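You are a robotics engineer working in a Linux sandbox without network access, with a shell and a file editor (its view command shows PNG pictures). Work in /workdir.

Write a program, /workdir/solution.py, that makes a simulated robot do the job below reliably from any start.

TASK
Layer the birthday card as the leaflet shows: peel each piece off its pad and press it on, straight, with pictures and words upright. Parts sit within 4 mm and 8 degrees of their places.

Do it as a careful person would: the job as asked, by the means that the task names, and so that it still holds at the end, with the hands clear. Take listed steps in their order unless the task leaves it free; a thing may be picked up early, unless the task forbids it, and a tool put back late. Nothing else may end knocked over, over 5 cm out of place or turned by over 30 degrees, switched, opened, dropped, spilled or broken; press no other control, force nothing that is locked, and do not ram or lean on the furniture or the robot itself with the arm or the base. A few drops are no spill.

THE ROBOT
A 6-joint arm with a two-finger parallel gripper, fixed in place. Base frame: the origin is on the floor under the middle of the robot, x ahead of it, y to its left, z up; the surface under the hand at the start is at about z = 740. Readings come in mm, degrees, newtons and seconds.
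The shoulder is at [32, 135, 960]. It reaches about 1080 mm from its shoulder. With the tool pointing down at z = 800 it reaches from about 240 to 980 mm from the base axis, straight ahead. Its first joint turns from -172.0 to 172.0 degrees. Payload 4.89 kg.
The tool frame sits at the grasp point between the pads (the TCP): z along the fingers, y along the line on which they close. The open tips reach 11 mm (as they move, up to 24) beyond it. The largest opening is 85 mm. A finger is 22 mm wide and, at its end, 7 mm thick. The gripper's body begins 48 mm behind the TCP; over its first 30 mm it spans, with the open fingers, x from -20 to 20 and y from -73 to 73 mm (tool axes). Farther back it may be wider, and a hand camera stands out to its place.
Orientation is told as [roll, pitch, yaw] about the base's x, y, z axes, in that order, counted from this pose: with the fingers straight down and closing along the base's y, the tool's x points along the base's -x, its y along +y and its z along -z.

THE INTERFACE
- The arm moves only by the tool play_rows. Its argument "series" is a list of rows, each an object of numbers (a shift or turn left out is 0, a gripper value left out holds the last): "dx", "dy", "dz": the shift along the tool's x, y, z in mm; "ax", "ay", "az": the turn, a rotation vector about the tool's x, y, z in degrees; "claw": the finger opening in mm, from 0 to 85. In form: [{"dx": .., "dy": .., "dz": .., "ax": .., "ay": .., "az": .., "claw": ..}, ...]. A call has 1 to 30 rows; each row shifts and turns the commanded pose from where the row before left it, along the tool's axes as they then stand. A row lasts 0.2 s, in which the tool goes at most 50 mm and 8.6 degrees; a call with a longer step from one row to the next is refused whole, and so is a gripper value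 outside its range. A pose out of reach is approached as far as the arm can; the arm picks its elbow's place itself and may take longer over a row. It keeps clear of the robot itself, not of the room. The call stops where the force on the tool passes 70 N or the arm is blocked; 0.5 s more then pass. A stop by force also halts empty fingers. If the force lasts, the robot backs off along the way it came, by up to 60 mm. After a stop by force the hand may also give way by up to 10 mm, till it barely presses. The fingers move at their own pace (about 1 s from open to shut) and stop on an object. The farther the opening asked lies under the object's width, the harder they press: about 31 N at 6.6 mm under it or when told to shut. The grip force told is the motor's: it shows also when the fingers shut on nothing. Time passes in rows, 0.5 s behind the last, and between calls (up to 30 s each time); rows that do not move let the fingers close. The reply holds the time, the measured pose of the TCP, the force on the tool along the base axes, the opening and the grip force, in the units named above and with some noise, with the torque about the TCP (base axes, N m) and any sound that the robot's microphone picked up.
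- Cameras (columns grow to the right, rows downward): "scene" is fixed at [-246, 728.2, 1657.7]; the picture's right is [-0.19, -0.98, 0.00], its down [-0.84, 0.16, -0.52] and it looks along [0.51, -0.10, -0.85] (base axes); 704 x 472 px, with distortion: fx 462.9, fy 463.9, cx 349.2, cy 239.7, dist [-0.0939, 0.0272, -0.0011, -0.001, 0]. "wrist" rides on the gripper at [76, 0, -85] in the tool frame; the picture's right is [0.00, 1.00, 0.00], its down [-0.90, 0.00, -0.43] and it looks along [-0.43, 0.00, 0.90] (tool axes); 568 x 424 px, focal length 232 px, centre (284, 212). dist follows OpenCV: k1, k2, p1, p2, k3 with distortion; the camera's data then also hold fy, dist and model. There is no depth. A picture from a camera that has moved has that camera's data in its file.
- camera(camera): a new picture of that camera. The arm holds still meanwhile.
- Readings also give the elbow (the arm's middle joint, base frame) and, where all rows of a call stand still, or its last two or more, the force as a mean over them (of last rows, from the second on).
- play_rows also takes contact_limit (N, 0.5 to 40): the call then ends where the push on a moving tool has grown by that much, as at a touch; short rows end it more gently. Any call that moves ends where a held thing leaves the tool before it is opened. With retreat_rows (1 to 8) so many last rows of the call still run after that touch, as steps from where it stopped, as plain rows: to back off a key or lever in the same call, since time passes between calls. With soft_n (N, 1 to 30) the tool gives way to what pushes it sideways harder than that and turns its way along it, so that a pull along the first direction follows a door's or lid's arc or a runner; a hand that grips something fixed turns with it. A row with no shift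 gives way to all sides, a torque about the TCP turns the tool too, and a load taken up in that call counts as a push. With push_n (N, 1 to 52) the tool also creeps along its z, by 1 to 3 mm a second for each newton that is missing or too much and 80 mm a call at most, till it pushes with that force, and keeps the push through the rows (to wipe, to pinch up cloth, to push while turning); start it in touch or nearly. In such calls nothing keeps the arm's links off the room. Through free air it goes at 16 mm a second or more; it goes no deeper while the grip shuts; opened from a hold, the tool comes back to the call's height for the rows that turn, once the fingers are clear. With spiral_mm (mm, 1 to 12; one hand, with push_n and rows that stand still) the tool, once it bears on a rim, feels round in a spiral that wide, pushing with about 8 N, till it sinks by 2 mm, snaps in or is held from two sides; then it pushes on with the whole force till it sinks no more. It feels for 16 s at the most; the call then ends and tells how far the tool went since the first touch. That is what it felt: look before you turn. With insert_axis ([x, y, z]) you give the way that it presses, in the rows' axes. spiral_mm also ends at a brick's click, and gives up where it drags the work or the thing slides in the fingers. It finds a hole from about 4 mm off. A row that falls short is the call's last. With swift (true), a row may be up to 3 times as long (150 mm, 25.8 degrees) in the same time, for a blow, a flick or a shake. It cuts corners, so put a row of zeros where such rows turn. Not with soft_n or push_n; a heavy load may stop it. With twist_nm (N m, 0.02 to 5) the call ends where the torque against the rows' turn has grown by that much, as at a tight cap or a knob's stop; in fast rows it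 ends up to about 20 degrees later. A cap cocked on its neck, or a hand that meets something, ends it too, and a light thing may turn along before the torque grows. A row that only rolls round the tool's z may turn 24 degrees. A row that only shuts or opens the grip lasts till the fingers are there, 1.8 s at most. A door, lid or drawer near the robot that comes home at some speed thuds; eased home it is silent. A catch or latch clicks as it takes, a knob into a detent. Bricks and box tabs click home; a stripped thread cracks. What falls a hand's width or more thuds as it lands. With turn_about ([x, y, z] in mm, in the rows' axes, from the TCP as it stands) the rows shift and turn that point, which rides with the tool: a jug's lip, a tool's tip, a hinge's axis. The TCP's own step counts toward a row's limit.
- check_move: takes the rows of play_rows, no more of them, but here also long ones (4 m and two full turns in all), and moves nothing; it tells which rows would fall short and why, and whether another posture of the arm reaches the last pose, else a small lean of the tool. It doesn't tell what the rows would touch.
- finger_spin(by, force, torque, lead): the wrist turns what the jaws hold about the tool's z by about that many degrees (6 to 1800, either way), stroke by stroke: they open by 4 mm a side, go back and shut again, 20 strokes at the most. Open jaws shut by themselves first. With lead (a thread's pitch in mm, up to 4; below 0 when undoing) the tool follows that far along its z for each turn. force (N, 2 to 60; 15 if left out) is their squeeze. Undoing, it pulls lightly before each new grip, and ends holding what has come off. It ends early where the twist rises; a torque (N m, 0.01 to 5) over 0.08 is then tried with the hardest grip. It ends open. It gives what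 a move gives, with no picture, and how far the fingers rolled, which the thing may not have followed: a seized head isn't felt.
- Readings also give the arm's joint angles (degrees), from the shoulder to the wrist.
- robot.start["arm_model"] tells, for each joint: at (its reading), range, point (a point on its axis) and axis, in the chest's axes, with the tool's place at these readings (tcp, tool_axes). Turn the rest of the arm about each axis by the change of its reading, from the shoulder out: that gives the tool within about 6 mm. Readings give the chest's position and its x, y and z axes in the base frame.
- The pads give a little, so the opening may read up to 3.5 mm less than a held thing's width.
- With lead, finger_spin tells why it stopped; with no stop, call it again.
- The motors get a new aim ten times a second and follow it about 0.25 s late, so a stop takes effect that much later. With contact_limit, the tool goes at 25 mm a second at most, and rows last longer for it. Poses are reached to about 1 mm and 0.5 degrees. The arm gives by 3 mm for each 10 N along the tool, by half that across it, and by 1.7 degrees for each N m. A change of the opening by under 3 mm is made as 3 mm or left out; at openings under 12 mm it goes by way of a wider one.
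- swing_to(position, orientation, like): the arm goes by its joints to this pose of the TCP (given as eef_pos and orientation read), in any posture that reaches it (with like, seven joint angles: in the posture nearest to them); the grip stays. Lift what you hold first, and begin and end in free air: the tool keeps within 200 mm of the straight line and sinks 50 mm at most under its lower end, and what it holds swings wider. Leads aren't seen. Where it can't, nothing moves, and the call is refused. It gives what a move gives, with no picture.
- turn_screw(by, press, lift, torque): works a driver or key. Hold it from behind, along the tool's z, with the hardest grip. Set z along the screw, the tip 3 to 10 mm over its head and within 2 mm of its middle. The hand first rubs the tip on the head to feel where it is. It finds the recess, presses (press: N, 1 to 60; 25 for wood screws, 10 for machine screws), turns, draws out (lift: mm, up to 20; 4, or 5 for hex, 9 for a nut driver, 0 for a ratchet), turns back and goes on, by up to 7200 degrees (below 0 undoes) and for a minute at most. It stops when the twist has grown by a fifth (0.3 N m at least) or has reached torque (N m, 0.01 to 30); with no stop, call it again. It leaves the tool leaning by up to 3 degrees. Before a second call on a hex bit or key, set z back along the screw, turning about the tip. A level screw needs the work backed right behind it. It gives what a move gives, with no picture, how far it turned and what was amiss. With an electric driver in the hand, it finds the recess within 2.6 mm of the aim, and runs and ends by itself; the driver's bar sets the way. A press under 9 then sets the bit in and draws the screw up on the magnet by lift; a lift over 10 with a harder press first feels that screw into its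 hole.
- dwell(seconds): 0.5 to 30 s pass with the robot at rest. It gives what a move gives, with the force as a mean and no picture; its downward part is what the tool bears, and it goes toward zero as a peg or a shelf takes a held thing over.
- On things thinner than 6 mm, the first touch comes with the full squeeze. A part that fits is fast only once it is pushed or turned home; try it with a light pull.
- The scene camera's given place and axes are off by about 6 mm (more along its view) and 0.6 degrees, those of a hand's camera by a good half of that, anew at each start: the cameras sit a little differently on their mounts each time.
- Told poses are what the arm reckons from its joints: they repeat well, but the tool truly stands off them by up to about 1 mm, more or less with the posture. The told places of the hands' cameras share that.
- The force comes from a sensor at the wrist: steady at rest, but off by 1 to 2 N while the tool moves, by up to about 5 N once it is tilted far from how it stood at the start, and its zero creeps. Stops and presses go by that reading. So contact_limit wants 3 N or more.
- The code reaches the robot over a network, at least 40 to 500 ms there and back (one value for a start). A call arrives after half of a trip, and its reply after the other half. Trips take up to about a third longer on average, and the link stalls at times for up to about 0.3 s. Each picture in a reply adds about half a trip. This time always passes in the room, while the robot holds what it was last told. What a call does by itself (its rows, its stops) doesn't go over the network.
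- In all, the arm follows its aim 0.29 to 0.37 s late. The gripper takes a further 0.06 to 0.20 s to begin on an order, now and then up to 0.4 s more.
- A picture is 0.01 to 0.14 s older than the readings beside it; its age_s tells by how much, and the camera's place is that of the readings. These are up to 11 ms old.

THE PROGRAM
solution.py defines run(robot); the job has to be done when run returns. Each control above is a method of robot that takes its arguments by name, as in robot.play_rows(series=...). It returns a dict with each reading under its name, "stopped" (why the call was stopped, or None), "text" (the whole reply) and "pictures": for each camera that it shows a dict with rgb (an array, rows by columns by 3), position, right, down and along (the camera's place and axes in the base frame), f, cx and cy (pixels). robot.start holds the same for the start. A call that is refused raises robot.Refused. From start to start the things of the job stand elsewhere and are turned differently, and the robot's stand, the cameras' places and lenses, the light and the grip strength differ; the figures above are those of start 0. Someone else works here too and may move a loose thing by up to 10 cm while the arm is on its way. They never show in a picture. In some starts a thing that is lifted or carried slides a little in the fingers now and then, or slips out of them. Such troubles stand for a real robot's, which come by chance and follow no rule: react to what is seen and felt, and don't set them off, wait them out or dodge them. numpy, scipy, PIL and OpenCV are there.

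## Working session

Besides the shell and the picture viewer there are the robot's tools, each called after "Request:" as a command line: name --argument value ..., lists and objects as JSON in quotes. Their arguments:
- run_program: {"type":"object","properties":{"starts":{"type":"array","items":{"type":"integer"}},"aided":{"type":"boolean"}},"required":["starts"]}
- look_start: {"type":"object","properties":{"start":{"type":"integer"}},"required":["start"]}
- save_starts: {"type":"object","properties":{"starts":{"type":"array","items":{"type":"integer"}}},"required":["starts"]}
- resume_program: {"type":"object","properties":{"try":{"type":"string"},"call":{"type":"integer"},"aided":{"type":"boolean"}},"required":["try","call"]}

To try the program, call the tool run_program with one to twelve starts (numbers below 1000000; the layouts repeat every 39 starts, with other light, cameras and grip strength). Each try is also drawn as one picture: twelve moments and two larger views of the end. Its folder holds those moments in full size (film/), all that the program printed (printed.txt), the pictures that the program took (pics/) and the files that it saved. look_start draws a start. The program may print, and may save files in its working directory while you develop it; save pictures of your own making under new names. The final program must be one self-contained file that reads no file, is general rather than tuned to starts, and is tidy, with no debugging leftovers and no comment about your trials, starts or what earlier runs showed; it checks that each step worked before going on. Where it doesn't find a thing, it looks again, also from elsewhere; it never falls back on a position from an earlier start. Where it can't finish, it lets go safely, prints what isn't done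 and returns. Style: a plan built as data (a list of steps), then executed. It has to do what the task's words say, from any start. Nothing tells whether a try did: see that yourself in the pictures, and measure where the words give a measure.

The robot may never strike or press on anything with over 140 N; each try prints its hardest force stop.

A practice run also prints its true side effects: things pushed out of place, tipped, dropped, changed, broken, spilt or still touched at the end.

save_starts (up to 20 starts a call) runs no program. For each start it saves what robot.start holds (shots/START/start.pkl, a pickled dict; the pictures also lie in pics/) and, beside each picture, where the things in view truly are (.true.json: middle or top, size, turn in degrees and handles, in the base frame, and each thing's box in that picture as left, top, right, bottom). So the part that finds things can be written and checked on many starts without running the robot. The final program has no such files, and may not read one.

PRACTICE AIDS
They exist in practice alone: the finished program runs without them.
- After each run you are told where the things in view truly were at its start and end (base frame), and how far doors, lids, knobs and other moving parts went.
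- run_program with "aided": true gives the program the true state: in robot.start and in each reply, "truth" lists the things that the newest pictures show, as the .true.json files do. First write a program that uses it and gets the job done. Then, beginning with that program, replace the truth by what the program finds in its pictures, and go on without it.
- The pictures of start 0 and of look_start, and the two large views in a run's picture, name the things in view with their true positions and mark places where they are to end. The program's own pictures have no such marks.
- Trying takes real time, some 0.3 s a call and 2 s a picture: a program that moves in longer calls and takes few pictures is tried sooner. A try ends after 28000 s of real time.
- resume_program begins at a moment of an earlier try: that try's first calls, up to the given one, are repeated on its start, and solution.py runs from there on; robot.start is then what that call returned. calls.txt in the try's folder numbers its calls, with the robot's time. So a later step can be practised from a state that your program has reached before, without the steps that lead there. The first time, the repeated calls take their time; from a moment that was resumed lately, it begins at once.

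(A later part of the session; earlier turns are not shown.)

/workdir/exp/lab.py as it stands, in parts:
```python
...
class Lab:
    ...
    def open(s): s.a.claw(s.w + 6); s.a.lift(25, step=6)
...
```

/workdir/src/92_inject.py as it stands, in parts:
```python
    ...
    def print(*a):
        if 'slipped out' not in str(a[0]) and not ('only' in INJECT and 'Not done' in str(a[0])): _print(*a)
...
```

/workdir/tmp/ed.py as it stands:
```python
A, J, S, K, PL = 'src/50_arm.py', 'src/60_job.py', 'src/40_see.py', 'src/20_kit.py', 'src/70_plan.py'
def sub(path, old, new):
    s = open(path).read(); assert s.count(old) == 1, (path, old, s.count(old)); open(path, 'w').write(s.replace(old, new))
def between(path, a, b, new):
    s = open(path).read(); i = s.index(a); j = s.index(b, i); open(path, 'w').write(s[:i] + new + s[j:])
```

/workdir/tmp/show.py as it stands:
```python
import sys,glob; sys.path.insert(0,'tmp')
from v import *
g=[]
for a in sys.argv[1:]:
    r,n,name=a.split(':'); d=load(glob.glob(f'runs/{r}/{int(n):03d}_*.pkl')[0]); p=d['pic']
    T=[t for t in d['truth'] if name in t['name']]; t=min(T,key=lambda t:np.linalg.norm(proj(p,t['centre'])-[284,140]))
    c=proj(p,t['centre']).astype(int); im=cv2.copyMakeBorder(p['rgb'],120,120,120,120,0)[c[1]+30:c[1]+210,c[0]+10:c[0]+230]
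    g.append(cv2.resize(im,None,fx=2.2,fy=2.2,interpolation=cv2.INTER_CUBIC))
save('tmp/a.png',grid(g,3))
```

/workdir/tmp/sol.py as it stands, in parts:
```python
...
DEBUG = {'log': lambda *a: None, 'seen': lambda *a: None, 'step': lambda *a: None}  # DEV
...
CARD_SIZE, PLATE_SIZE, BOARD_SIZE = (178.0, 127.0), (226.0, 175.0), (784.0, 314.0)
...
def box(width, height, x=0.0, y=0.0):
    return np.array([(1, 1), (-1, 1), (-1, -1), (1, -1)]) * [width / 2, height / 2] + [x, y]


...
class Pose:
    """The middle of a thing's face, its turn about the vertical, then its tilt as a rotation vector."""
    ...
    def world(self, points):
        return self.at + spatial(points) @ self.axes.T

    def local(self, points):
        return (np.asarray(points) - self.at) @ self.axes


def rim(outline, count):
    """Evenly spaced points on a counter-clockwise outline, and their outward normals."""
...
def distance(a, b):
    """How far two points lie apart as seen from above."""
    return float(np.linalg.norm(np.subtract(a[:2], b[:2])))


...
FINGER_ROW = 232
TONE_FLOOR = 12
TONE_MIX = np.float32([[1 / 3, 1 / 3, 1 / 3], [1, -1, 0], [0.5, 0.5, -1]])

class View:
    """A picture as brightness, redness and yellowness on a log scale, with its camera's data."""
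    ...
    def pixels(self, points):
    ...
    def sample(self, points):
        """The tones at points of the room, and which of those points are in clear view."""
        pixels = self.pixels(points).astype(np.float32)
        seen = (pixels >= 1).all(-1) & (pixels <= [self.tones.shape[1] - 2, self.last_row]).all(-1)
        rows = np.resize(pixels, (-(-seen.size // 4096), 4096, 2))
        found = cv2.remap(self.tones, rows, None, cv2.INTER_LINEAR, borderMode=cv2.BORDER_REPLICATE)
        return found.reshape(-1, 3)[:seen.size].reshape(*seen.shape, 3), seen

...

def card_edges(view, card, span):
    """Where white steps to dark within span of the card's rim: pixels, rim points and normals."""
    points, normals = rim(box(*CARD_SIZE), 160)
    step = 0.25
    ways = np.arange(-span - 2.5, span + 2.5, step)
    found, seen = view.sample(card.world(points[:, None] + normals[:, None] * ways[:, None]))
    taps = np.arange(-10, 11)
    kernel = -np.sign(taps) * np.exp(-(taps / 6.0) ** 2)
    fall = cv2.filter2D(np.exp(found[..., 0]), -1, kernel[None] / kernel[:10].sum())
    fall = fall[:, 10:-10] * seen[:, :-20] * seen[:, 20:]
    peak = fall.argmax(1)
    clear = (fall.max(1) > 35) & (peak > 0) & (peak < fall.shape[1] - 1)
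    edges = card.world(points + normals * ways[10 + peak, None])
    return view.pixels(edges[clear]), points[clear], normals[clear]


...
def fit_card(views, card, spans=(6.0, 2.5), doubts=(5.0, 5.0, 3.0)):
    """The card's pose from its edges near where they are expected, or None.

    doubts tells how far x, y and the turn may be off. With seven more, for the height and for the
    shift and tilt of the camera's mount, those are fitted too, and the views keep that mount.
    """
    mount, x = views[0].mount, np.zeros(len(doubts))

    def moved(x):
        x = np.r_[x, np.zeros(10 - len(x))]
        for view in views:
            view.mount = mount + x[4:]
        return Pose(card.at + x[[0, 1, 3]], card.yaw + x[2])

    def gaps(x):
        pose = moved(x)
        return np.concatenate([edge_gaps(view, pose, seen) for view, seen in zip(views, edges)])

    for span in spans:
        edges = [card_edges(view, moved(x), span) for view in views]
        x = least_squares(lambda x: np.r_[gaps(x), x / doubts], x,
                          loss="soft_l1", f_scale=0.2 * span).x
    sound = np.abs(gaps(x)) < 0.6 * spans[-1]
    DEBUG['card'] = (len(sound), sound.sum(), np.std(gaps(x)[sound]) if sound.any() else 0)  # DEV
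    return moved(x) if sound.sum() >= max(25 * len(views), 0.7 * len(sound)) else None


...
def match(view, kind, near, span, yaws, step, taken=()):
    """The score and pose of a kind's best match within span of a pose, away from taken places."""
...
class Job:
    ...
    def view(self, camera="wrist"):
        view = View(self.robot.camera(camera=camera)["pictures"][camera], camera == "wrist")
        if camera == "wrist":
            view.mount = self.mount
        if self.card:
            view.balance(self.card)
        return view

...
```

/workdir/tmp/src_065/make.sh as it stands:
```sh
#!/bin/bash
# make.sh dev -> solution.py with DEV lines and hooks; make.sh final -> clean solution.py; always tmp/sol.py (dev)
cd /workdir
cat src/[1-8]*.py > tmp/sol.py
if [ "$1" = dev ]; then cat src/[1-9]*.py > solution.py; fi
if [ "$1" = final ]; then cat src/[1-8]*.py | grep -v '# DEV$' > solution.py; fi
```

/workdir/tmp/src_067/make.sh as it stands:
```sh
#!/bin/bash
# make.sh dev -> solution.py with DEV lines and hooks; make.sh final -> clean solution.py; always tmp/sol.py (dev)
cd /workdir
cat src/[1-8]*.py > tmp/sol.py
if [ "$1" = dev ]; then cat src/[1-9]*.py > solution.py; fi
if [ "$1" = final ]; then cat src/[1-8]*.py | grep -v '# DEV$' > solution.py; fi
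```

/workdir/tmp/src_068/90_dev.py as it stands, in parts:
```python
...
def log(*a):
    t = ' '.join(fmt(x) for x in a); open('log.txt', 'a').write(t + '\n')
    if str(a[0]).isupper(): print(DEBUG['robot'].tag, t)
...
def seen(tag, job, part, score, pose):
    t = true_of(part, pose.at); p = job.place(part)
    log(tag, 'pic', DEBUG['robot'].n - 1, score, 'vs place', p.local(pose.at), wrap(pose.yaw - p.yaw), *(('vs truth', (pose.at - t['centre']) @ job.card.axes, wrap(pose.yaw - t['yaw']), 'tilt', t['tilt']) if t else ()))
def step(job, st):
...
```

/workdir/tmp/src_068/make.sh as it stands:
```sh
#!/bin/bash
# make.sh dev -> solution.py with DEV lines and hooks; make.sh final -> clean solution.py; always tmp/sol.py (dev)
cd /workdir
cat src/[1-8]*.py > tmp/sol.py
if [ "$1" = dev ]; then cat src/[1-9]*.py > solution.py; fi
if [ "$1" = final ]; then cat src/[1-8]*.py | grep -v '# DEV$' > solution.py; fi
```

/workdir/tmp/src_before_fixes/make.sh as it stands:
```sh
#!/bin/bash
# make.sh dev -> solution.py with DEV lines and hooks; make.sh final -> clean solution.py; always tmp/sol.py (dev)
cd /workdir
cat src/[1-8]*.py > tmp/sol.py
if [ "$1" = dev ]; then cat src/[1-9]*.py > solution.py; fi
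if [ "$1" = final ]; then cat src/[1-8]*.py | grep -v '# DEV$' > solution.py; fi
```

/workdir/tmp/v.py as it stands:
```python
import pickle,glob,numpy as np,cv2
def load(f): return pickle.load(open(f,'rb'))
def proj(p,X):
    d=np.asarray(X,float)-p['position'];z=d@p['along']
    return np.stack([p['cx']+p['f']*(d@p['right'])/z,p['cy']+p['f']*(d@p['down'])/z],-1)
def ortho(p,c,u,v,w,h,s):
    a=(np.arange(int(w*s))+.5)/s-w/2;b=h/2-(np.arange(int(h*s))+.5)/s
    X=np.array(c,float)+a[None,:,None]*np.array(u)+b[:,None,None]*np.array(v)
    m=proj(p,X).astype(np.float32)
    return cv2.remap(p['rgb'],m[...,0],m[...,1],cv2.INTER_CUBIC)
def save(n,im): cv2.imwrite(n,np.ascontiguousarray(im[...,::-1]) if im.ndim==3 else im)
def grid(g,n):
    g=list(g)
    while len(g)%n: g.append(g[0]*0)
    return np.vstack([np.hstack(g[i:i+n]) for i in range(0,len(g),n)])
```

```bash
cd /workdir; sed -n 366,400p runs/070_start34/log.txt | grep -v "^--" | sed 's/vs place//; s/stopped in row//; s/the force on the tool changed by as much//' | cut -c1-120; echo; grep -B7 -A9 "laid pic 230" runs/070_start35/log.txt | grep -v "^--" | cut -c1-120; python3 tmp/show.py 070_start35:229:bow 070_start35:230:bow 070_start35:231:bow 070_start35:200:bow 070_start35:201:bow 070_start35:202:bow
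```

```text
locate pic 80 0.79  [1.9 8.6 0.00] -8.3 vs truth [-0.47 0.09 1.7] 0.94 tilt 0
card [85 85 0.11] [-0.05 -0.09 0.00]
hold [0.33 [0.00 0.00 16.7] 48 60.0] tilt 0.00
grip 48.0 18.5
loose [0.00 1.0 0.00] [0.15 0.36 0.20]
strip
stop  26:   [180.1 823.5 784.6]
stop  4:  a [180.0 823.5 784.6]
locate pic 83 0.82  [-120.4 71.0 -1.0] 0.23 vs truth [-0.25 0.48 1.7] 0.40 tilt 0
card [35 35 0.09] [-0.27 -5.0 0.00]
check pic 84 0.61  [-1.5 13.0 0.00] 0.00 vs truth [-0.84 -0.62 1.7] 0.30 tilt 0
fail it doesn't lie in its place
locate pic 85 0.66  [-0.22 13.0 0.00] -0.65 vs truth [0.45 -0.64 1.7] -0.35 tilt 0
card [36 36 0.11] [0.24 -0.49 0.00]
hold [0.33 [0.00 0.00 15.2] 56 68.0] tilt 0.00
grip 56.0 18.3
loose [-0.00 1.0 0.00] [0.23 0.11 -1.8]
stop  26:   [109.3 753.1 782.9]
stop  4:  a [109.3 753.0 782.9]
locate pic 88 0.68  [-174.5 -25.9 3.0] -0.26 vs truth [0.64 0.34 1.7] 0.10 tilt 0
card [37 37 0.15] [0.21 0.67 0.00]
check pic 89 0.65  [1.0 13.0 0.00] -0.76 vs truth [1.2 0.02 1.7] -0.72 tilt 0
fail it doesn't lie in its place
locate pic 90 0.71  [-0.60 13.2 0.00] -0.54 vs truth [-0.39 0.21 1.7] -0.50 tilt 0

card [59 59 0.10] [-0.43 -4.1 0.00]
hand pic 229 0.81 vs place [1.3 3.7 25.6] -0.17 vs truth [0.14 0.73 1.2] -0.10 tilt 0
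stop stopped in row 10: the force on the tool changed by as much  [626.5 280.2 787.2]
lower [-0.04 -0.00 0.10]
card [94 94 0.13] [1.4 4.8 0.00]
laid pic 230 0.62 vs place [1.5 -2.0 0.00] -5.6 vs truth [0.74 0.86 0.56] -3.6 tilt 0
card [92 92 0.04] [-0.26 0.10 0.00]
check pic 231 0.74 vs place [1.00 -2.5 0.00] -1.4 vs truth [-0.12 0.46 0.56] 0.73 tilt 0
bulk 3.0 -0.39
insp pic 233 0 vs place [0.00 0.00 -4.5] 0.00 vs truth [-1.1 3.0 -3.9] 2.1 tilt 0
stop stopped in row 10: the force on the tool changed by as much  [644.8 274.1 791.7]
press 0.20 6.3 30.4
card [85 85 0.19] [0.60 -0.23 0.00]
```

View /workdir/tmp/a.png

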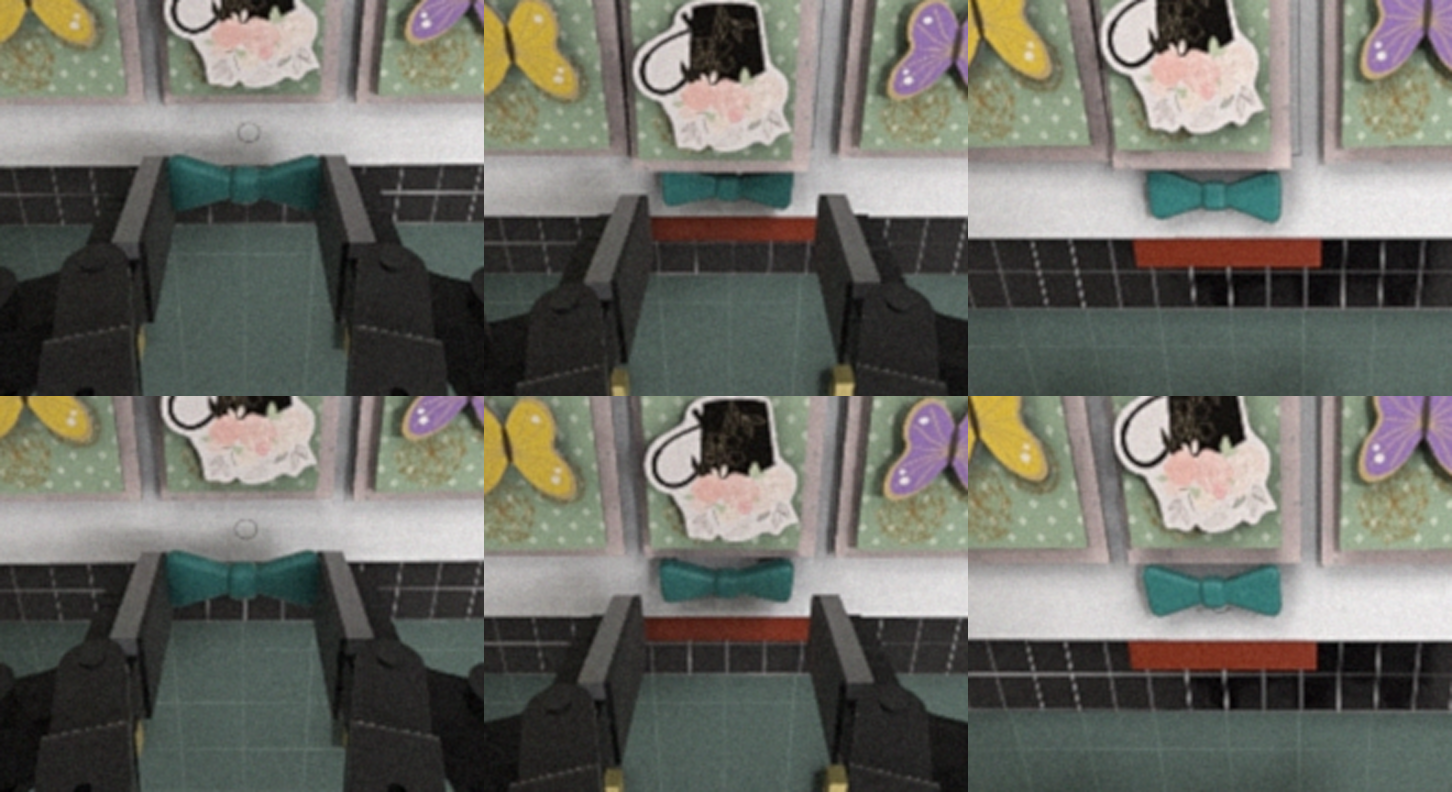

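```bash
cd /workdir; cat > tmp/t_edge.py <<'E'
import sys; sys.path.insert(0,'tmp')
from sol import *
from v import load,save,grid,glob
g=[]
for a in sys.argv[1:]:
    r,n=a.split(':'); d=load(glob.glob(f'runs/{r}/{int(n):03d}_*.pkl')[0])
    v=View(d['pic'],True); v.mount=d['mount']; card=Pose(*d['card'])
    im=cv2.resize(d['pic']['rgb'][:260],None,fx=1.4,fy=1.4)
    for p in v.pixels(card.world(rim(box(*CARD_SIZE),160)[0])): cv2.circle(im,tuple((p*1.4).astype(int).tolist()),0,(0,255,0),-1)
    for p in card_edges(v,card,6.0)[0]: cv2.circle(im,tuple((p*1.4).astype(int).tolist()),1,(255,0,0),-1)
    c=fit_card([v],card); print(a,c and (card.local(c.at).round(1),round(c.yaw-card.yaw,1)),DEBUG['card']); g.append(im)
save('tmp/a.png',grid(g,2))
E
python3 tmp/t_edge.py 070_start35:229 070_start34:84; python3 - <<'E'
import glob,re,collections
C=collections.Counter();B=collections.Counter()
for d in glob.glob('/workdir/runs/0[67]*/log.txt'):
    if '070_start34' in d: continue
    for l in open(d):
        if l.startswith('--'): t=l.split()[1]
        m=re.match(r'card \[(\d+) .*\] \[(\S+) (\S+) ',l)
        if l.startswith('card'): C[t.split('_')[0]]+=1
        if l.startswith('card') and (not m or max(abs(float(m[2])),abs(float(m[3])))>2): B[t,bool(m)]+=1
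print(C,B)
E
```

```text
070_start35:229 (array([-0.4, -4.1,  0. ]), np.float64(-0.0)) (59, np.int64(59), np.float64(0.10471287104630181))
070_start34:84 (array([-0.3, -5. ,  0. ]), np.float64(-0.9)) (35, np.int64(35), np.float64(0.09293360942328636))
Counter({'confirm': 768, 'press': 552, 'inspect': 492, 'release': 407, 'carry': 406, 'locate': 256, 'push': 42, 'draw': 6, 'unstick': 5}) Counter({('carry_11', True): 2, ('release_11', True): 2})
```

View /workdir/tmp/a.png

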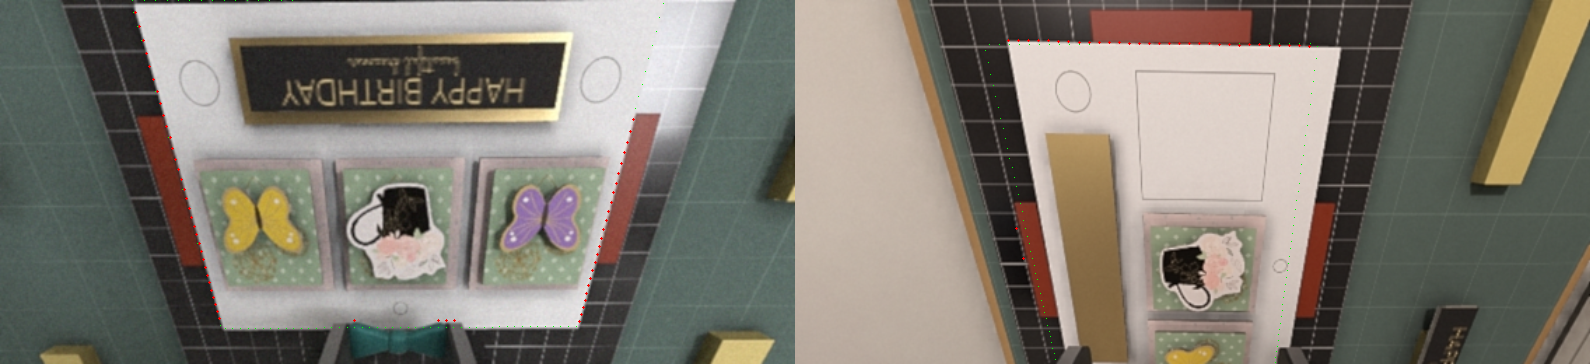

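```bash
cd /workdir && python3 - <<'E'
import sys; sys.path.insert(0,'tmp')
from ed import *
sub(S,'''    """Where white steps to dark within span of the card's rim: pixels, rim points and normals."""
    points, normals = rim(box(*CARD_SIZE), 160)
''','''    """Where white steps to dark within span of the card's rim: pixels, rim points and normals."""
    points, normals = CARD_RIM
''')
sub(S,"def card_edges(view, card, span):",'''def rim_in_view(view, card):
    points, normals = CARD_RIM
    return view.sample(card.world(points + 3 * normals))[1]


def card_edges(view, card, span):''')
sub(S,"TONE_FLOOR = 12\n","CARD_RIM = rim(box(*CARD_SIZE), 160)\nTONE_FLOOR = 12\n")
sub(S,"clear = (fall.max(1) > 35) & (peak > 0)","clear = rim_in_view(view, card) & (fall.max(1) > 35) & (peak > 0)")
sub(S,"""    DEBUG['card'] = (len(sound), sound.sum(), np.std(gaps(x)[sound]) if sound.any() else 0)  # DEV
    return moved(x) if sound.sum() >= max(25 * len(views), 0.7 * len(sound)) else None
""","""    due = sum(rim_in_view(view, moved(x)).sum() for view in views)
    DEBUG['card'] = (len(sound), sound.sum(), due)  # DEV
    return moved(x) if sound.sum() >= max(25 * len(views), 0.7 * len(sound), 0.55 * due) else None
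""")
E
src/make.sh dev; cat > tmp/t_card.py <<'E'
import sys; sys.path.insert(0,'tmp')
from sol import *
from v import load,glob
from multiprocessing import Pool
def f(fn):
    d=load(fn); v=View(d['pic'],True); v.mount=d['mount']; card=Pose(*d['card'])
    c=fit_card([v],card); n,s,due=DEBUG['card']
    bad=[fit_card([v],Pose(card.world(o),card.yaw)) for o in ((0,9),(-9,0))]
    return fn[5:],s/due,c and distance(c.at,card.at),[bool(b and distance(b.at,card.at)>3) for b in bad]
if __name__=='__main__':
    F=[x for x in sorted(glob.glob('runs/0[4-7]*/*.pkl')) if any(k in x for k in('carry','release','press','confirm')) and '070_start34' not in x and x[5:8] in('042','060','065','068','069','070')]
    R=Pool(4).map(f,F); print(len(R))
    print([(r[0],round(r[1],2)) for r in sorted(R,key=lambda r:r[1])[:8]])
    print([(r[0],r[2] and round(r[2],1)) for r in R if r[2] is None or r[2]>2.2])
    for k in('carry','release','press','confirm'): print(k,'shifted accepted',np.mean([r[3] for r in R if k in r[0]],0).round(2))
E
OMP_NUM_THREADS=1 python3 tmp/t_card.py
```

```text
2118
[('042_start3/087_press_13.pkl', np.float64(0.35)), ('068_start22/233_carry_11.pkl', np.float64(0.48)), ('042_start3/079_confirm_13.pkl', np.float64(0.7)), ('042_start2/081_carry_11.pkl', np.float64(0.82)), ('070_start35/230_release_11.pkl', np.float64(0.83)), ('070_start35/201_release_11.pkl', np.float64(0.83)), ('060_start8/066_release_11.pkl', np.float64(0.83)), ('042_start3/065_carry_11.pkl', np.float64(0.85))]
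[('042_start3/079_confirm_13.pkl', 2.4), ('042_start3/087_press_13.pkl', None), ('068_start22/233_carry_11.pkl', None)]
carry shifted accepted [0.3  0.63]
release shifted accepted [0.31 0.63]
press shifted accepted [0.26 0.77]
confirm shifted accepted [0.03 0.96]
```

```bash
cd /workdir && wc -l src/* && cat src/make.sh && cat src/10_head.py src/20_kit.py src/30_geom.py
```

```text
   14 src/10_head.py
  103 src/20_kit.py
   74 src/30_geom.py
  261 src/40_see.py
  142 src/50_arm.py
  747 src/60_job.py
   65 src/70_plan.py
   36 src/90_dev.py
   24 src/91_test.py
   39 src/92_inject.py
    6 src/make.sh
 1511 total
#!/bin/bash
# make.sh dev -> solution.py with DEV lines and hooks; make.sh final -> clean solution.py; always tmp/sol.py (dev)
cd /workdir
cat src/[1-8]*.py > tmp/sol.py
if [ "$1" = dev ]; then cat src/[1-9]*.py > solution.py; fi
if [ "$1" = final ]; then cat src/[1-8]*.py | grep -v '# DEV$' > solution.py; fi
"""Layers the birthday card: peels each piece off its pad, lays it in its place and presses it on."""
from collections import Counter
from collections.abc import Callable
from copy import copy
from dataclasses import dataclass, replace
from enum import IntEnum
from functools import cached_property
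from itertools import product

import cv2
import numpy as np
from scipy.optimize import least_squares, linprog
from scipy.spatial.transform import Rotation
DEBUG = {'log': lambda *a: None, 'seen': lambda *a: None, 'step': lambda *a: None}  # DEV

# The kit. Lengths are in mm; x runs to the card's right and y to its top.

TABLE_Z = 740.0
CARD_SIZE, PLATE_SIZE, BOARD_SIZE = (178.0, 127.0), (226.0, 175.0), (784.0, 314.0)
BOARD_MIDDLE = (0.0, 55.0)
STOP_SPANS = ((200.0, 60.0), (60.0, 149.0))
# Levels, counted from the card's face.
PAD_TOP, PLATE_TOP, BOARD_TOP, TABLE_TOP = 3.0, -2.0, -6.0, -21.0
PAD_SHARE = 0.6
# A leaning hand has room to pick up near the first of these places and to let go at the second.
TURNING_SPOT, BARE_SPOT = (175.0, 0.0), (340.0, 35.0)

WHITE, BLACK, TABLE_GREY, BOARD_GREEN = (200, 198, 195), (32, 32, 32), (175, 175, 175), (72, 90, 84)


def box(width, height, x=0.0, y=0.0):
    return np.array([(1, 1), (-1, 1), (-1, -1), (1, -1)]) * [width / 2, height / 2] + [x, y]


def disc(radius, x=0.0, y=0.0):
    angles = np.radians(np.arange(0, 360, 15))
    return radius * np.c_[np.cos(angles), np.sin(angles)] + [x, y]


def mirrored(right_half):
    return np.r_[right_half, np.multiply(right_half, [-1, 1])[::-1]]


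@dataclass(frozen=True)
class Grip:
    """Fingers closing along a piece's y, turned by turn; shift moves them along their width."""
    turn: float
    width: float
    shift: float = 0.0


@dataclass(frozen=True, eq=False)
class Kind:
    """How a piece looks from above and how it is handled.

    The outline lies face above the underside. The fingertips go depth below the underside.
    The first of the grips is preferred; leeway is the share of its size by which one may be off-centre.
    back is the same piece lying face down.
    """
    name: str
    outline: np.ndarray
    colour: tuple
    grips: tuple
    marks: tuple = ()
    symmetry: float = 360.0
    height: float = 4.0
    face: float = 4.0
    depth: float = 2.5
    leeway: float = 0.52
    back: "Kind" = None

    @property
    def size(self):
        return np.ptp(self.outline, axis=0)

    @property
    def radius(self):
        return np.linalg.norm(self.outline, axis=1).max()

    def cover(self):
        """Points all over the piece."""
        return np.concatenate([share * rim(self.outline, 80)[0] for share in np.linspace(0, 0.96, 9)])


WINGS = mirrored([(0.5, -6), (2.5, -10.5), (5, -12.7), (8.3, -13), (11.8, -11), (13, -6.4), (12, -1),
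                  (15, 4), (16.2, 9.3), (15.3, 12.2), (12.3, 13), (6.8, 10.8), (0.5, 4)])
MUG_OUTLINE = np.array([(-10.6, -18.7), (-2.5, -19.6), (7, -18.5), (10, -13), (17.5, -8), (20.2, -2),
                        (18.7, 4.4), (13.7, 6.6), (10.6, 12), (9.4, 18.5), (-3, 19.6), (-14.4, 17.2),
                        (-20.2, 13.5), (-17.5, 7), (-19, 2), (-14.4, -3.8)])
CUP = np.array([(-12.7, -1), (-10, -17.7), (5.6, -17.5), (6.5, 0.6)])

MAT = Kind("floral mat", box(50, 56), (191, 187, 185), (Grip(0, 56), Grip(90, 50)), symmetry=180)
TILE = Kind("dandelion tile", box(42, 48), (130, 153, 129), (Grip(0, 48), Grip(90, 42)),
            marks=((disc(9, 6.5, 12.5), (137, 139, 102)), (disc(7, -10, 3.7), (137, 139, 102))))
PURPLE = Kind("purple butterfly", WINGS, (131, 109, 144), (Grip(0, 26), Grip(90, 32, 3)), leeway=0.15)
YELLOW = replace(PURPLE, name="yellow butterfly", colour=(180, 162, 68))
MUG = Kind("mug", MUG_OUTLINE, (187, 189, 186), (Grip(0, 39), Grip(90, 39)),
           marks=((CUP, (33, 30, 24)), (box(18, 8, 0, 5), (190, 165, 158))), depth=4.6, leeway=0.15)
FOIL = Kind("foil strip", box(116, 26), (134, 121, 83), (Grip(0, 26),), symmetry=180)
WORDS = Kind("sentiment strip", box(108, 19), (37, 37, 36), (Grip(0, 19),),
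             marks=((box(84, 7, 0, 3.8), (76, 72, 56)),))
LOOPS = mirrored([(3.5, -4.3), (16, -7.7), (19.3, -6.5), (19.3, 6.5), (16, 7.7), (3.5, 4.3)])
BOW_BACK = Kind("bow", LOOPS, (55, 109, 105), (Grip(90, 39, 2.5), Grip(0, 13)),
                symmetry=180, height=7.5, face=6.0, depth=1.0, leeway=0.3)
BOW = replace(BOW_BACK, face=4.5, back=BOW_BACK)
ROSE_BACK = Kind("rose", disc(9.2), (88, 114, 78), tuple(Grip(turn, 19.5) for turn in (0, 90, 45, 135)),
                 symmetry=0, height=9.0, face=9.0, depth=1.0, leeway=0.42)
ROSE = replace(ROSE_BACK, outline=disc(9.5), colour=(145, 72, 67), face=4.0, back=ROSE_BACK)

# The leaflet's steps: the piece, the middle of its place on the card and the level it lies on.
LEAFLET = [
    (MAT, 56, 12, 0), (MAT, 0, 12, 0), (MAT, -56, 12, 0),
    (TILE, 56, 12, 4), (TILE, 0, 12, 4), (TILE, -56, 12, 4),
    (PURPLE, -56, 6, 8), (MUG, 0, 12, 8), (YELLOW, 56, 6, 8),
    (FOIL, 0, -41, 0), (WORDS, 0, -41, 4),
    (BOW, 0, 52, 0), (ROSE, -73, -41, 0), (ROSE, 73, -41, 0),
]


# Geometry.

UP = np.array([0.0, 0.0, 1.0])


class Trouble(Exception):
    """A step that cannot be carried out."""


def turn(axis, degrees):
    return Rotation.from_rotvec(np.radians(degrees) * np.asarray(axis, float)).as_matrix()


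def wrap(angle, period=360.0):
    return (angle + period / 2) % period - period / 2


def spatial(points):
    """Gives flat points a height of zero."""
    points = np.asarray(points, float)
    return points if points.shape[-1] == 3 else np.concatenate([points, 0 * points[..., :1]], -1)


@dataclass(frozen=True)
class Pose:
    """The middle of a thing's face, its turn about the vertical, then its tilt as a rotation vector."""
    at: np.ndarray
    yaw: float = 0.0
    tilt: tuple = (0.0, 0.0, 0.0)

    @cached_property
    def axes(self):
        return turn(self.tilt, 1.0) @ turn(UP, self.yaw)

    @property
    def slope(self):
        return np.linalg.norm(self.tilt)

    def world(self, points):
        return self.at + spatial(points) @ self.axes.T

    def local(self, points):
        return (np.asarray(points) - self.at) @ self.axes


def rim(outline, count):
    """Evenly spaced points on a counter-clockwise outline, and their outward normals."""
    corners = np.asarray(outline, float)
    sides = np.roll(corners, -1, 0) - corners
    lengths = np.linalg.norm(sides, axis=1)
    ends = np.cumsum(lengths)
    way = (np.arange(count) + 0.5) * ends[-1] / count
    side = np.searchsorted(ends, way)
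    along = sides[side] / lengths[side, None]
    points = corners[side] + along * (way - ends[side] + lengths[side])[:, None]
    return points, along[:, ::-1] * [1, -1]


def lattice(half_x, half_y, step):
    """Rows by columns of flat points about the origin."""
    xs, ys = (np.arange(-(half // step), half // step + 1) * step for half in (half_x, half_y))
    return np.stack(np.meshgrid(xs, ys), -1)


def within(points, size):
    """Which points lie over a rectangle of this size about the origin."""
    return (np.abs(points[..., :2]) <= np.divide(size, 2)).all(-1)


def distance(a, b):
    """How far two points lie apart as seen from above."""
    return float(np.linalg.norm(np.subtract(a[:2], b[:2])))
```

```bash
cd /workdir && cat src/40_see.py
```

```text
# Pictures.

FINGER_ROW = 232
CARD_RIM = rim(box(*CARD_SIZE), 160)
TONE_FLOOR = 12
TONE_MIX = np.float32([[1 / 3, 1 / 3, 1 / 3], [1, -1, 0], [0.5, 0.5, -1]])


class View:
    """A picture as brightness, redness and yellowness on a log scale, with its camera's data."""

    def __init__(self, picture, on_wrist):
        self.picture = picture
        self.mount, self.gain = np.zeros(6), np.ones(3)
        self.last_row = FINGER_ROW if on_wrist else picture["rgb"].shape[0] - 2
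        self.tones = tones(cv2.GaussianBlur(picture["rgb"].astype(np.float32), (0, 0), 0.6))

    def camera(self):
        """The camera's place and axes, corrected by the error of its mount."""
        axes = np.array([self.picture[key] for key in ("right", "down", "along")], float).T
        place = self.picture["position"] + axes @ self.mount[:3]
        return place, axes @ turn(self.mount[3:], 1.0)

    def pixels(self, points):
        place, axes = self.camera()
        ray = (points - place) @ axes
        flat = ray[..., :2] / np.maximum(ray[..., 2:], 1.0)
        k1, k2 = self.picture.get("dist", (0.0, 0.0))[:2]
        if k1 or k2:
            r2 = np.minimum((flat ** 2).sum(-1, keepdims=True), 1.5)
            flat = flat * (1 + k1 * r2 + k2 * r2 ** 2)
        f = self.picture["f"]
        return flat * [f, self.picture.get("fy", f)] + [self.picture["cx"], self.picture["cy"]]

    def points(self, pixels, z):
        """Where the wrist camera's rays through these pixels meet the level z."""
        place, axes = self.camera()
        flat = (pixels - [self.picture["cx"], self.picture["cy"]]) / self.picture["f"]
        rays = (spatial(flat) + UP) @ axes.T
        return place + rays * (z - place[2]) / rays[:, 2:]

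    def sample(self, points):
        """The tones at points of the room, and which of those points are in clear view."""
        pixels = self.pixels(points).astype(np.float32)
        seen = (pixels >= 1).all(-1) & (pixels <= [self.tones.shape[1] - 2, self.last_row]).all(-1)
        rows = np.resize(pixels, (-(-seen.size // 4096), 4096, 2))
        found = cv2.remap(self.tones, rows, None, cv2.INTER_LINEAR, borderMode=cv2.BORDER_REPLICATE)
        return found.reshape(-1, 3)[:seen.size].reshape(*seen.shape, 3), seen

    def balance(self, card):
        """Finds the gain of each colour, going by the green of the board."""
        points = lattice(*np.divide(BOARD_SIZE, 2) - 10, 6.0) + BOARD_MIDDLE
        found, seen = self.sample(card.world(points[~within(points, PLATE_SIZE)]) + BOARD_TOP * UP)
        found = found[seen]
        if len(found) > 30:
            greener = found[found[:, 1] <= np.percentile(found[:, 1], 70)]
            logs = np.linalg.solve(TONE_MIX, np.median(greener, axis=0))
            self.gain = (np.exp(logs) - TONE_FLOOR) / BOARD_GREEN

    def washes_out(self, kind):
        """Whether the picture is too bright to tell a pale piece from the card."""
        colour = self.gain * kind.colour
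        return not kind.marks and colour.min() > 190 and colour.max() > 245


def tones(rgb):
    return np.log(np.asarray(rgb, np.float32) + TONE_FLOOR) @ TONE_MIX.T


def board_drawing(points):
    """The tones of the bare board at flat points about the card's middle."""
    drawing = np.empty((*points.shape[:-1], 3), np.float32)
    drawing[:] = tones(TABLE_GREY)
    for middle, size, colour in ((BOARD_MIDDLE, BOARD_SIZE, BOARD_GREEN),
                                 (0.0, PLATE_SIZE, BLACK), (0.0, CARD_SIZE, WHITE)):
        drawing[within(points - middle, size)] = tones(colour)
    return drawing


def find_board(view):
    """The card's rough pose, from the best match of the whole board anywhere in reach, or None."""
    step, level = 8.0, TABLE_Z - TABLE_TOP
    room, patch = spatial(lattice(1500, 1500, step)) + level * UP, lattice(500, 500, step)
    image, seen = view.sample(room)
    seen, margin = seen.astype(np.float32), len(patch) // 2
    best, found = 0.4, None

    def total(values, kernel):
        return cv2.matchTemplate(values, kernel, cv2.TM_CCORR)

    for yaw in np.arange(-180.0, 180.0, 5.0):
        points = patch @ turn(UP, yaw)[:2, :2]
        mask = within(points - BOARD_MIDDLE, np.add(BOARD_SIZE, 64)).astype(np.float32)
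        drawing = board_drawing(points)
        count, score = np.maximum(total(seen, mask), 1.0), 0.0
        for channel in (0, 1):
            a, b = image[..., channel], drawing[..., channel]
            sum_a, sum_b = total(a * seen, mask), total(seen, b * mask)
            spread_a = total(a * a * seen, mask) - sum_a ** 2 / count
            spread_b = total(seen, b * b * mask) - sum_b ** 2 / count
            shared = total(a * seen, b * mask) - sum_a * sum_b / count
            score += shared / np.sqrt(np.maximum(spread_a, 2.0) * np.maximum(spread_b, 2.0)) / 2
        score *= np.minimum(1.0, count / (0.6 * mask.sum()))
        row, column = np.unravel_index(score.argmax(), score.shape)
        if score[row, column] > best:
            best, found = score[row, column], Pose(room[row + margin, column + margin], yaw)
    DEBUG['board'] = best  # DEV
    return found


def rim_in_view(view, card):
    points, normals = CARD_RIM
    return view.sample(card.world(points + 3 * normals))[1]


def card_edges(view, card, span):
    """Where white steps to dark within span of the card's rim: pixels, rim points and normals."""
    points, normals = CARD_RIM
    step = 0.25
    ways = np.arange(-span - 2.5, span + 2.5, step)
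    found, seen = view.sample(card.world(points[:, None] + normals[:, None] * ways[:, None]))
    taps = np.arange(-10, 11)
    kernel = -np.sign(taps) * np.exp(-(taps / 6.0) ** 2)
    fall = cv2.filter2D(np.exp(found[..., 0]), -1, kernel[None] / kernel[:10].sum())
    fall = fall[:, 10:-10] * seen[:, :-20] * seen[:, 20:]
    peak = fall.argmax(1)
    clear = rim_in_view(view, card) & (fall.max(1) > 35) & (peak > 0) & (peak < fall.shape[1] - 1)
    edges = card.world(points + normals * ways[10 + peak, None])
    return view.pixels(edges[clear]), points[clear], normals[clear]


def edge_gaps(view, card, edges):
    """How far the edges seen lie outside the card's rim; a side that faces the camera adds to it."""
    pixels, points, normals = edges
    eye = card.local(view.camera()[0])
    facing = np.maximum(((eye[:2] - points) * normals).sum(1), 0) / eye[2]
    gaps = ((card.local(view.points(pixels, card.at[2]))[:, :2] - points) * normals).sum(1)
    return gaps + facing * PLATE_TOP / 2


def fit_card(views, card, spans=(6.0, 2.5), doubts=(5.0, 5.0, 3.0)):
    """The card's pose from its edges near where they are expected, or None.

    doubts tells how far x, y and the turn may be off. With seven more, for the height and for the
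    shift and tilt of the camera's mount, those are fitted too, and the views keep that mount.
    """
    mount, x = views[0].mount, np.zeros(len(doubts))

    def moved(x):
        x = np.r_[x, np.zeros(10 - len(x))]
        for view in views:
            view.mount = mount + x[4:]
        return Pose(card.at + x[[0, 1, 3]], card.yaw + x[2])

    def gaps(x):
        pose = moved(x)
        return np.concatenate([edge_gaps(view, pose, seen) for view, seen in zip(views, edges)])

    for span in spans:
        edges = [card_edges(view, moved(x), span) for view in views]
        x = least_squares(lambda x: np.r_[gaps(x), x / doubts], x,
                          loss="soft_l1", f_scale=0.2 * span).x
    sound = np.abs(gaps(x)) < 0.6 * spans[-1]
    due = sum(rim_in_view(view, moved(x)).sum() for view in views)
    DEBUG['card'] = (len(sound), sound.sum(), due)  # DEV
    return moved(x) if sound.sum() >= max(25 * len(views), 0.7 * len(sound), 0.55 * due) else None


def features(view, points, kind, step):
    """Per pixel: the likeness to each of a kind's colours, then two numbers for an edge's way."""
    image, seen = view.sample(points)
    soft, layers = cv2.GaussianBlur(image, (0, 0), max(0.3, 0.6 / step)), []
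    for colour in (kind.colour, *(colour for _, colour in kind.marks)):
        tone = tones(np.minimum(view.gain * colour, 255))
        slack = [0.45, 0.05, 0.07] + np.array([0, 0.2, 0.3]) * np.hypot(*tones(colour)[1:])
        layers.append(np.exp(-0.5 * (((soft - tone) / slack) ** 2).sum(-1)))
    sharp = cv2.GaussianBlur(image * np.float32([1, 2, 1.5]), (0, 0), 0.8)
    gy, gx = np.gradient(sharp, axis=(0, 1))
    slope = gx + 1j * gy
    strongest = cv2.dilate((np.abs(slope) ** 2).sum(-1), np.ones((5, 5)))
    way = (slope ** 2).sum(-1) / (strongest + 0.02 ** 2)
    layers += [cv2.GaussianBlur(part, (0, 0), 0.7) for part in (way.real, way.imag)]
    return [(layer * seen).astype(np.float32) for layer in layers]


def stencil(kind, yaw, step):
    """The weights that features have for a piece turned by yaw."""
    half = int((kind.radius + 4) / step) + 1
    spin = turn(UP, yaw)[:2, :2].T
    regions = np.zeros((2 * half + 1, 2 * half + 1), np.uint8)
    shapes = (kind.outline, *(shape for shape, _ in kind.marks))
    for index, shape in enumerate(shapes):
        corners = np.round((shape @ spin / step + half) * 16).astype(np.int32)
        cv2.fillPoly(regions, [corners], index + 1, shift=4)
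    inside = regions > 0
    around = cv2.dilate(regions, np.ones((2 * round(3 / step) + 1,) * 2)).astype(bool) & ~inside
    layers = [0.55 * (regions == index + 1) / inside.sum() for index in range(len(shapes))]
    layers[0] -= 0.25 * around / around.sum()
    points, normals = rim(kind.outline, 400)
    columns, rows = np.round(points @ spin / step + half).astype(int).T
    way = (normals @ spin @ [1, 1j]) ** 2
    for weights in (way.real, way.imag):
        layers.append(np.zeros(regions.shape))
        np.add.at(layers[-1], (rows, columns), 0.65 * weights / len(points))
    return [layer.astype(np.float32) for layer in layers]


def match(view, kind, near, span, yaws, step, taken=()):
    """The score and pose of a kind's best match within span of a pose, away from taken places."""
    half = int((kind.radius + 4) / step) + 1
    points = near.world(lattice(*np.add(span, half * step), step))
    layers = features(view, points, kind, step)
    points = points[half:-half, half:-half]
    free = np.ones(points.shape[:2], bool)
    for place in taken:
        free &= np.linalg.norm((points - place)[..., :2], axis=-1) > 0.65 * kind.size.max()
    best = (0.0, near)
    for yaw in yaws:
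        score = free * sum(cv2.matchTemplate(layer, weights, cv2.TM_CCORR)
                           for layer, weights in zip(layers, stencil(kind, yaw, step)))
        peak = np.unravel_index(score.argmax(), score.shape)
        if score[peak] > best[0]:
            best = (float(score[peak]), Pose(points[peak], near.yaw + yaw, near.tilt))
    return best


def spot(view, kind, near, span, swing=180.0, taken=()):
    """Matches a kind coarsely, turned by up to swing either way, and then finely.

    A match right at the expected pose wins unless another is clearly better.
    """
    def yaws(limit, step):
        notch = np.degrees(step / kind.radius)
        count = int(min(limit, kind.symmetry / 2) / notch)
        return notch * np.arange(-count, count + 1)

    def refined(pose):
        return match(view, kind, pose, (2.5, 2.5), yaws(np.degrees(2.6 / kind.radius), 0.5), 0.5, taken)

    expected = refined(near)
    other = refined(match(view, kind, near, span, yaws(swing, 2.5), 1.5, taken)[1])
    lead = min(0.05, 0.01 * distance(other[1].at, expected[1].at))
    return other if other[0] > expected[0] + lead else expected


def bulk_level(views, kind, near):
    """The height at which the views' rays through the middle of a strongly coloured piece meet."""
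    points, hue = near.world(lattice(*kind.size / 2 + 8, 0.5)), tones(kind.colour)[1:]
    across, eyes = [], []
    for view in views:
        found = view.sample(points)[0][..., 1:] - tones(view.gain * 100)[1:]
        coloured = points[found @ hue > 0.55 * hue @ hue]
        if not len(coloured):
            raise Trouble("it doesn't lie in its place")
        eye = view.camera()[0]
        ray = coloured.mean(0) - eye
        across.append(np.eye(3) - np.outer(ray, ray) / (ray @ ray))
        eyes.append(across[-1] @ eye)
    return np.linalg.solve(sum(across), sum(eyes))[2]
```

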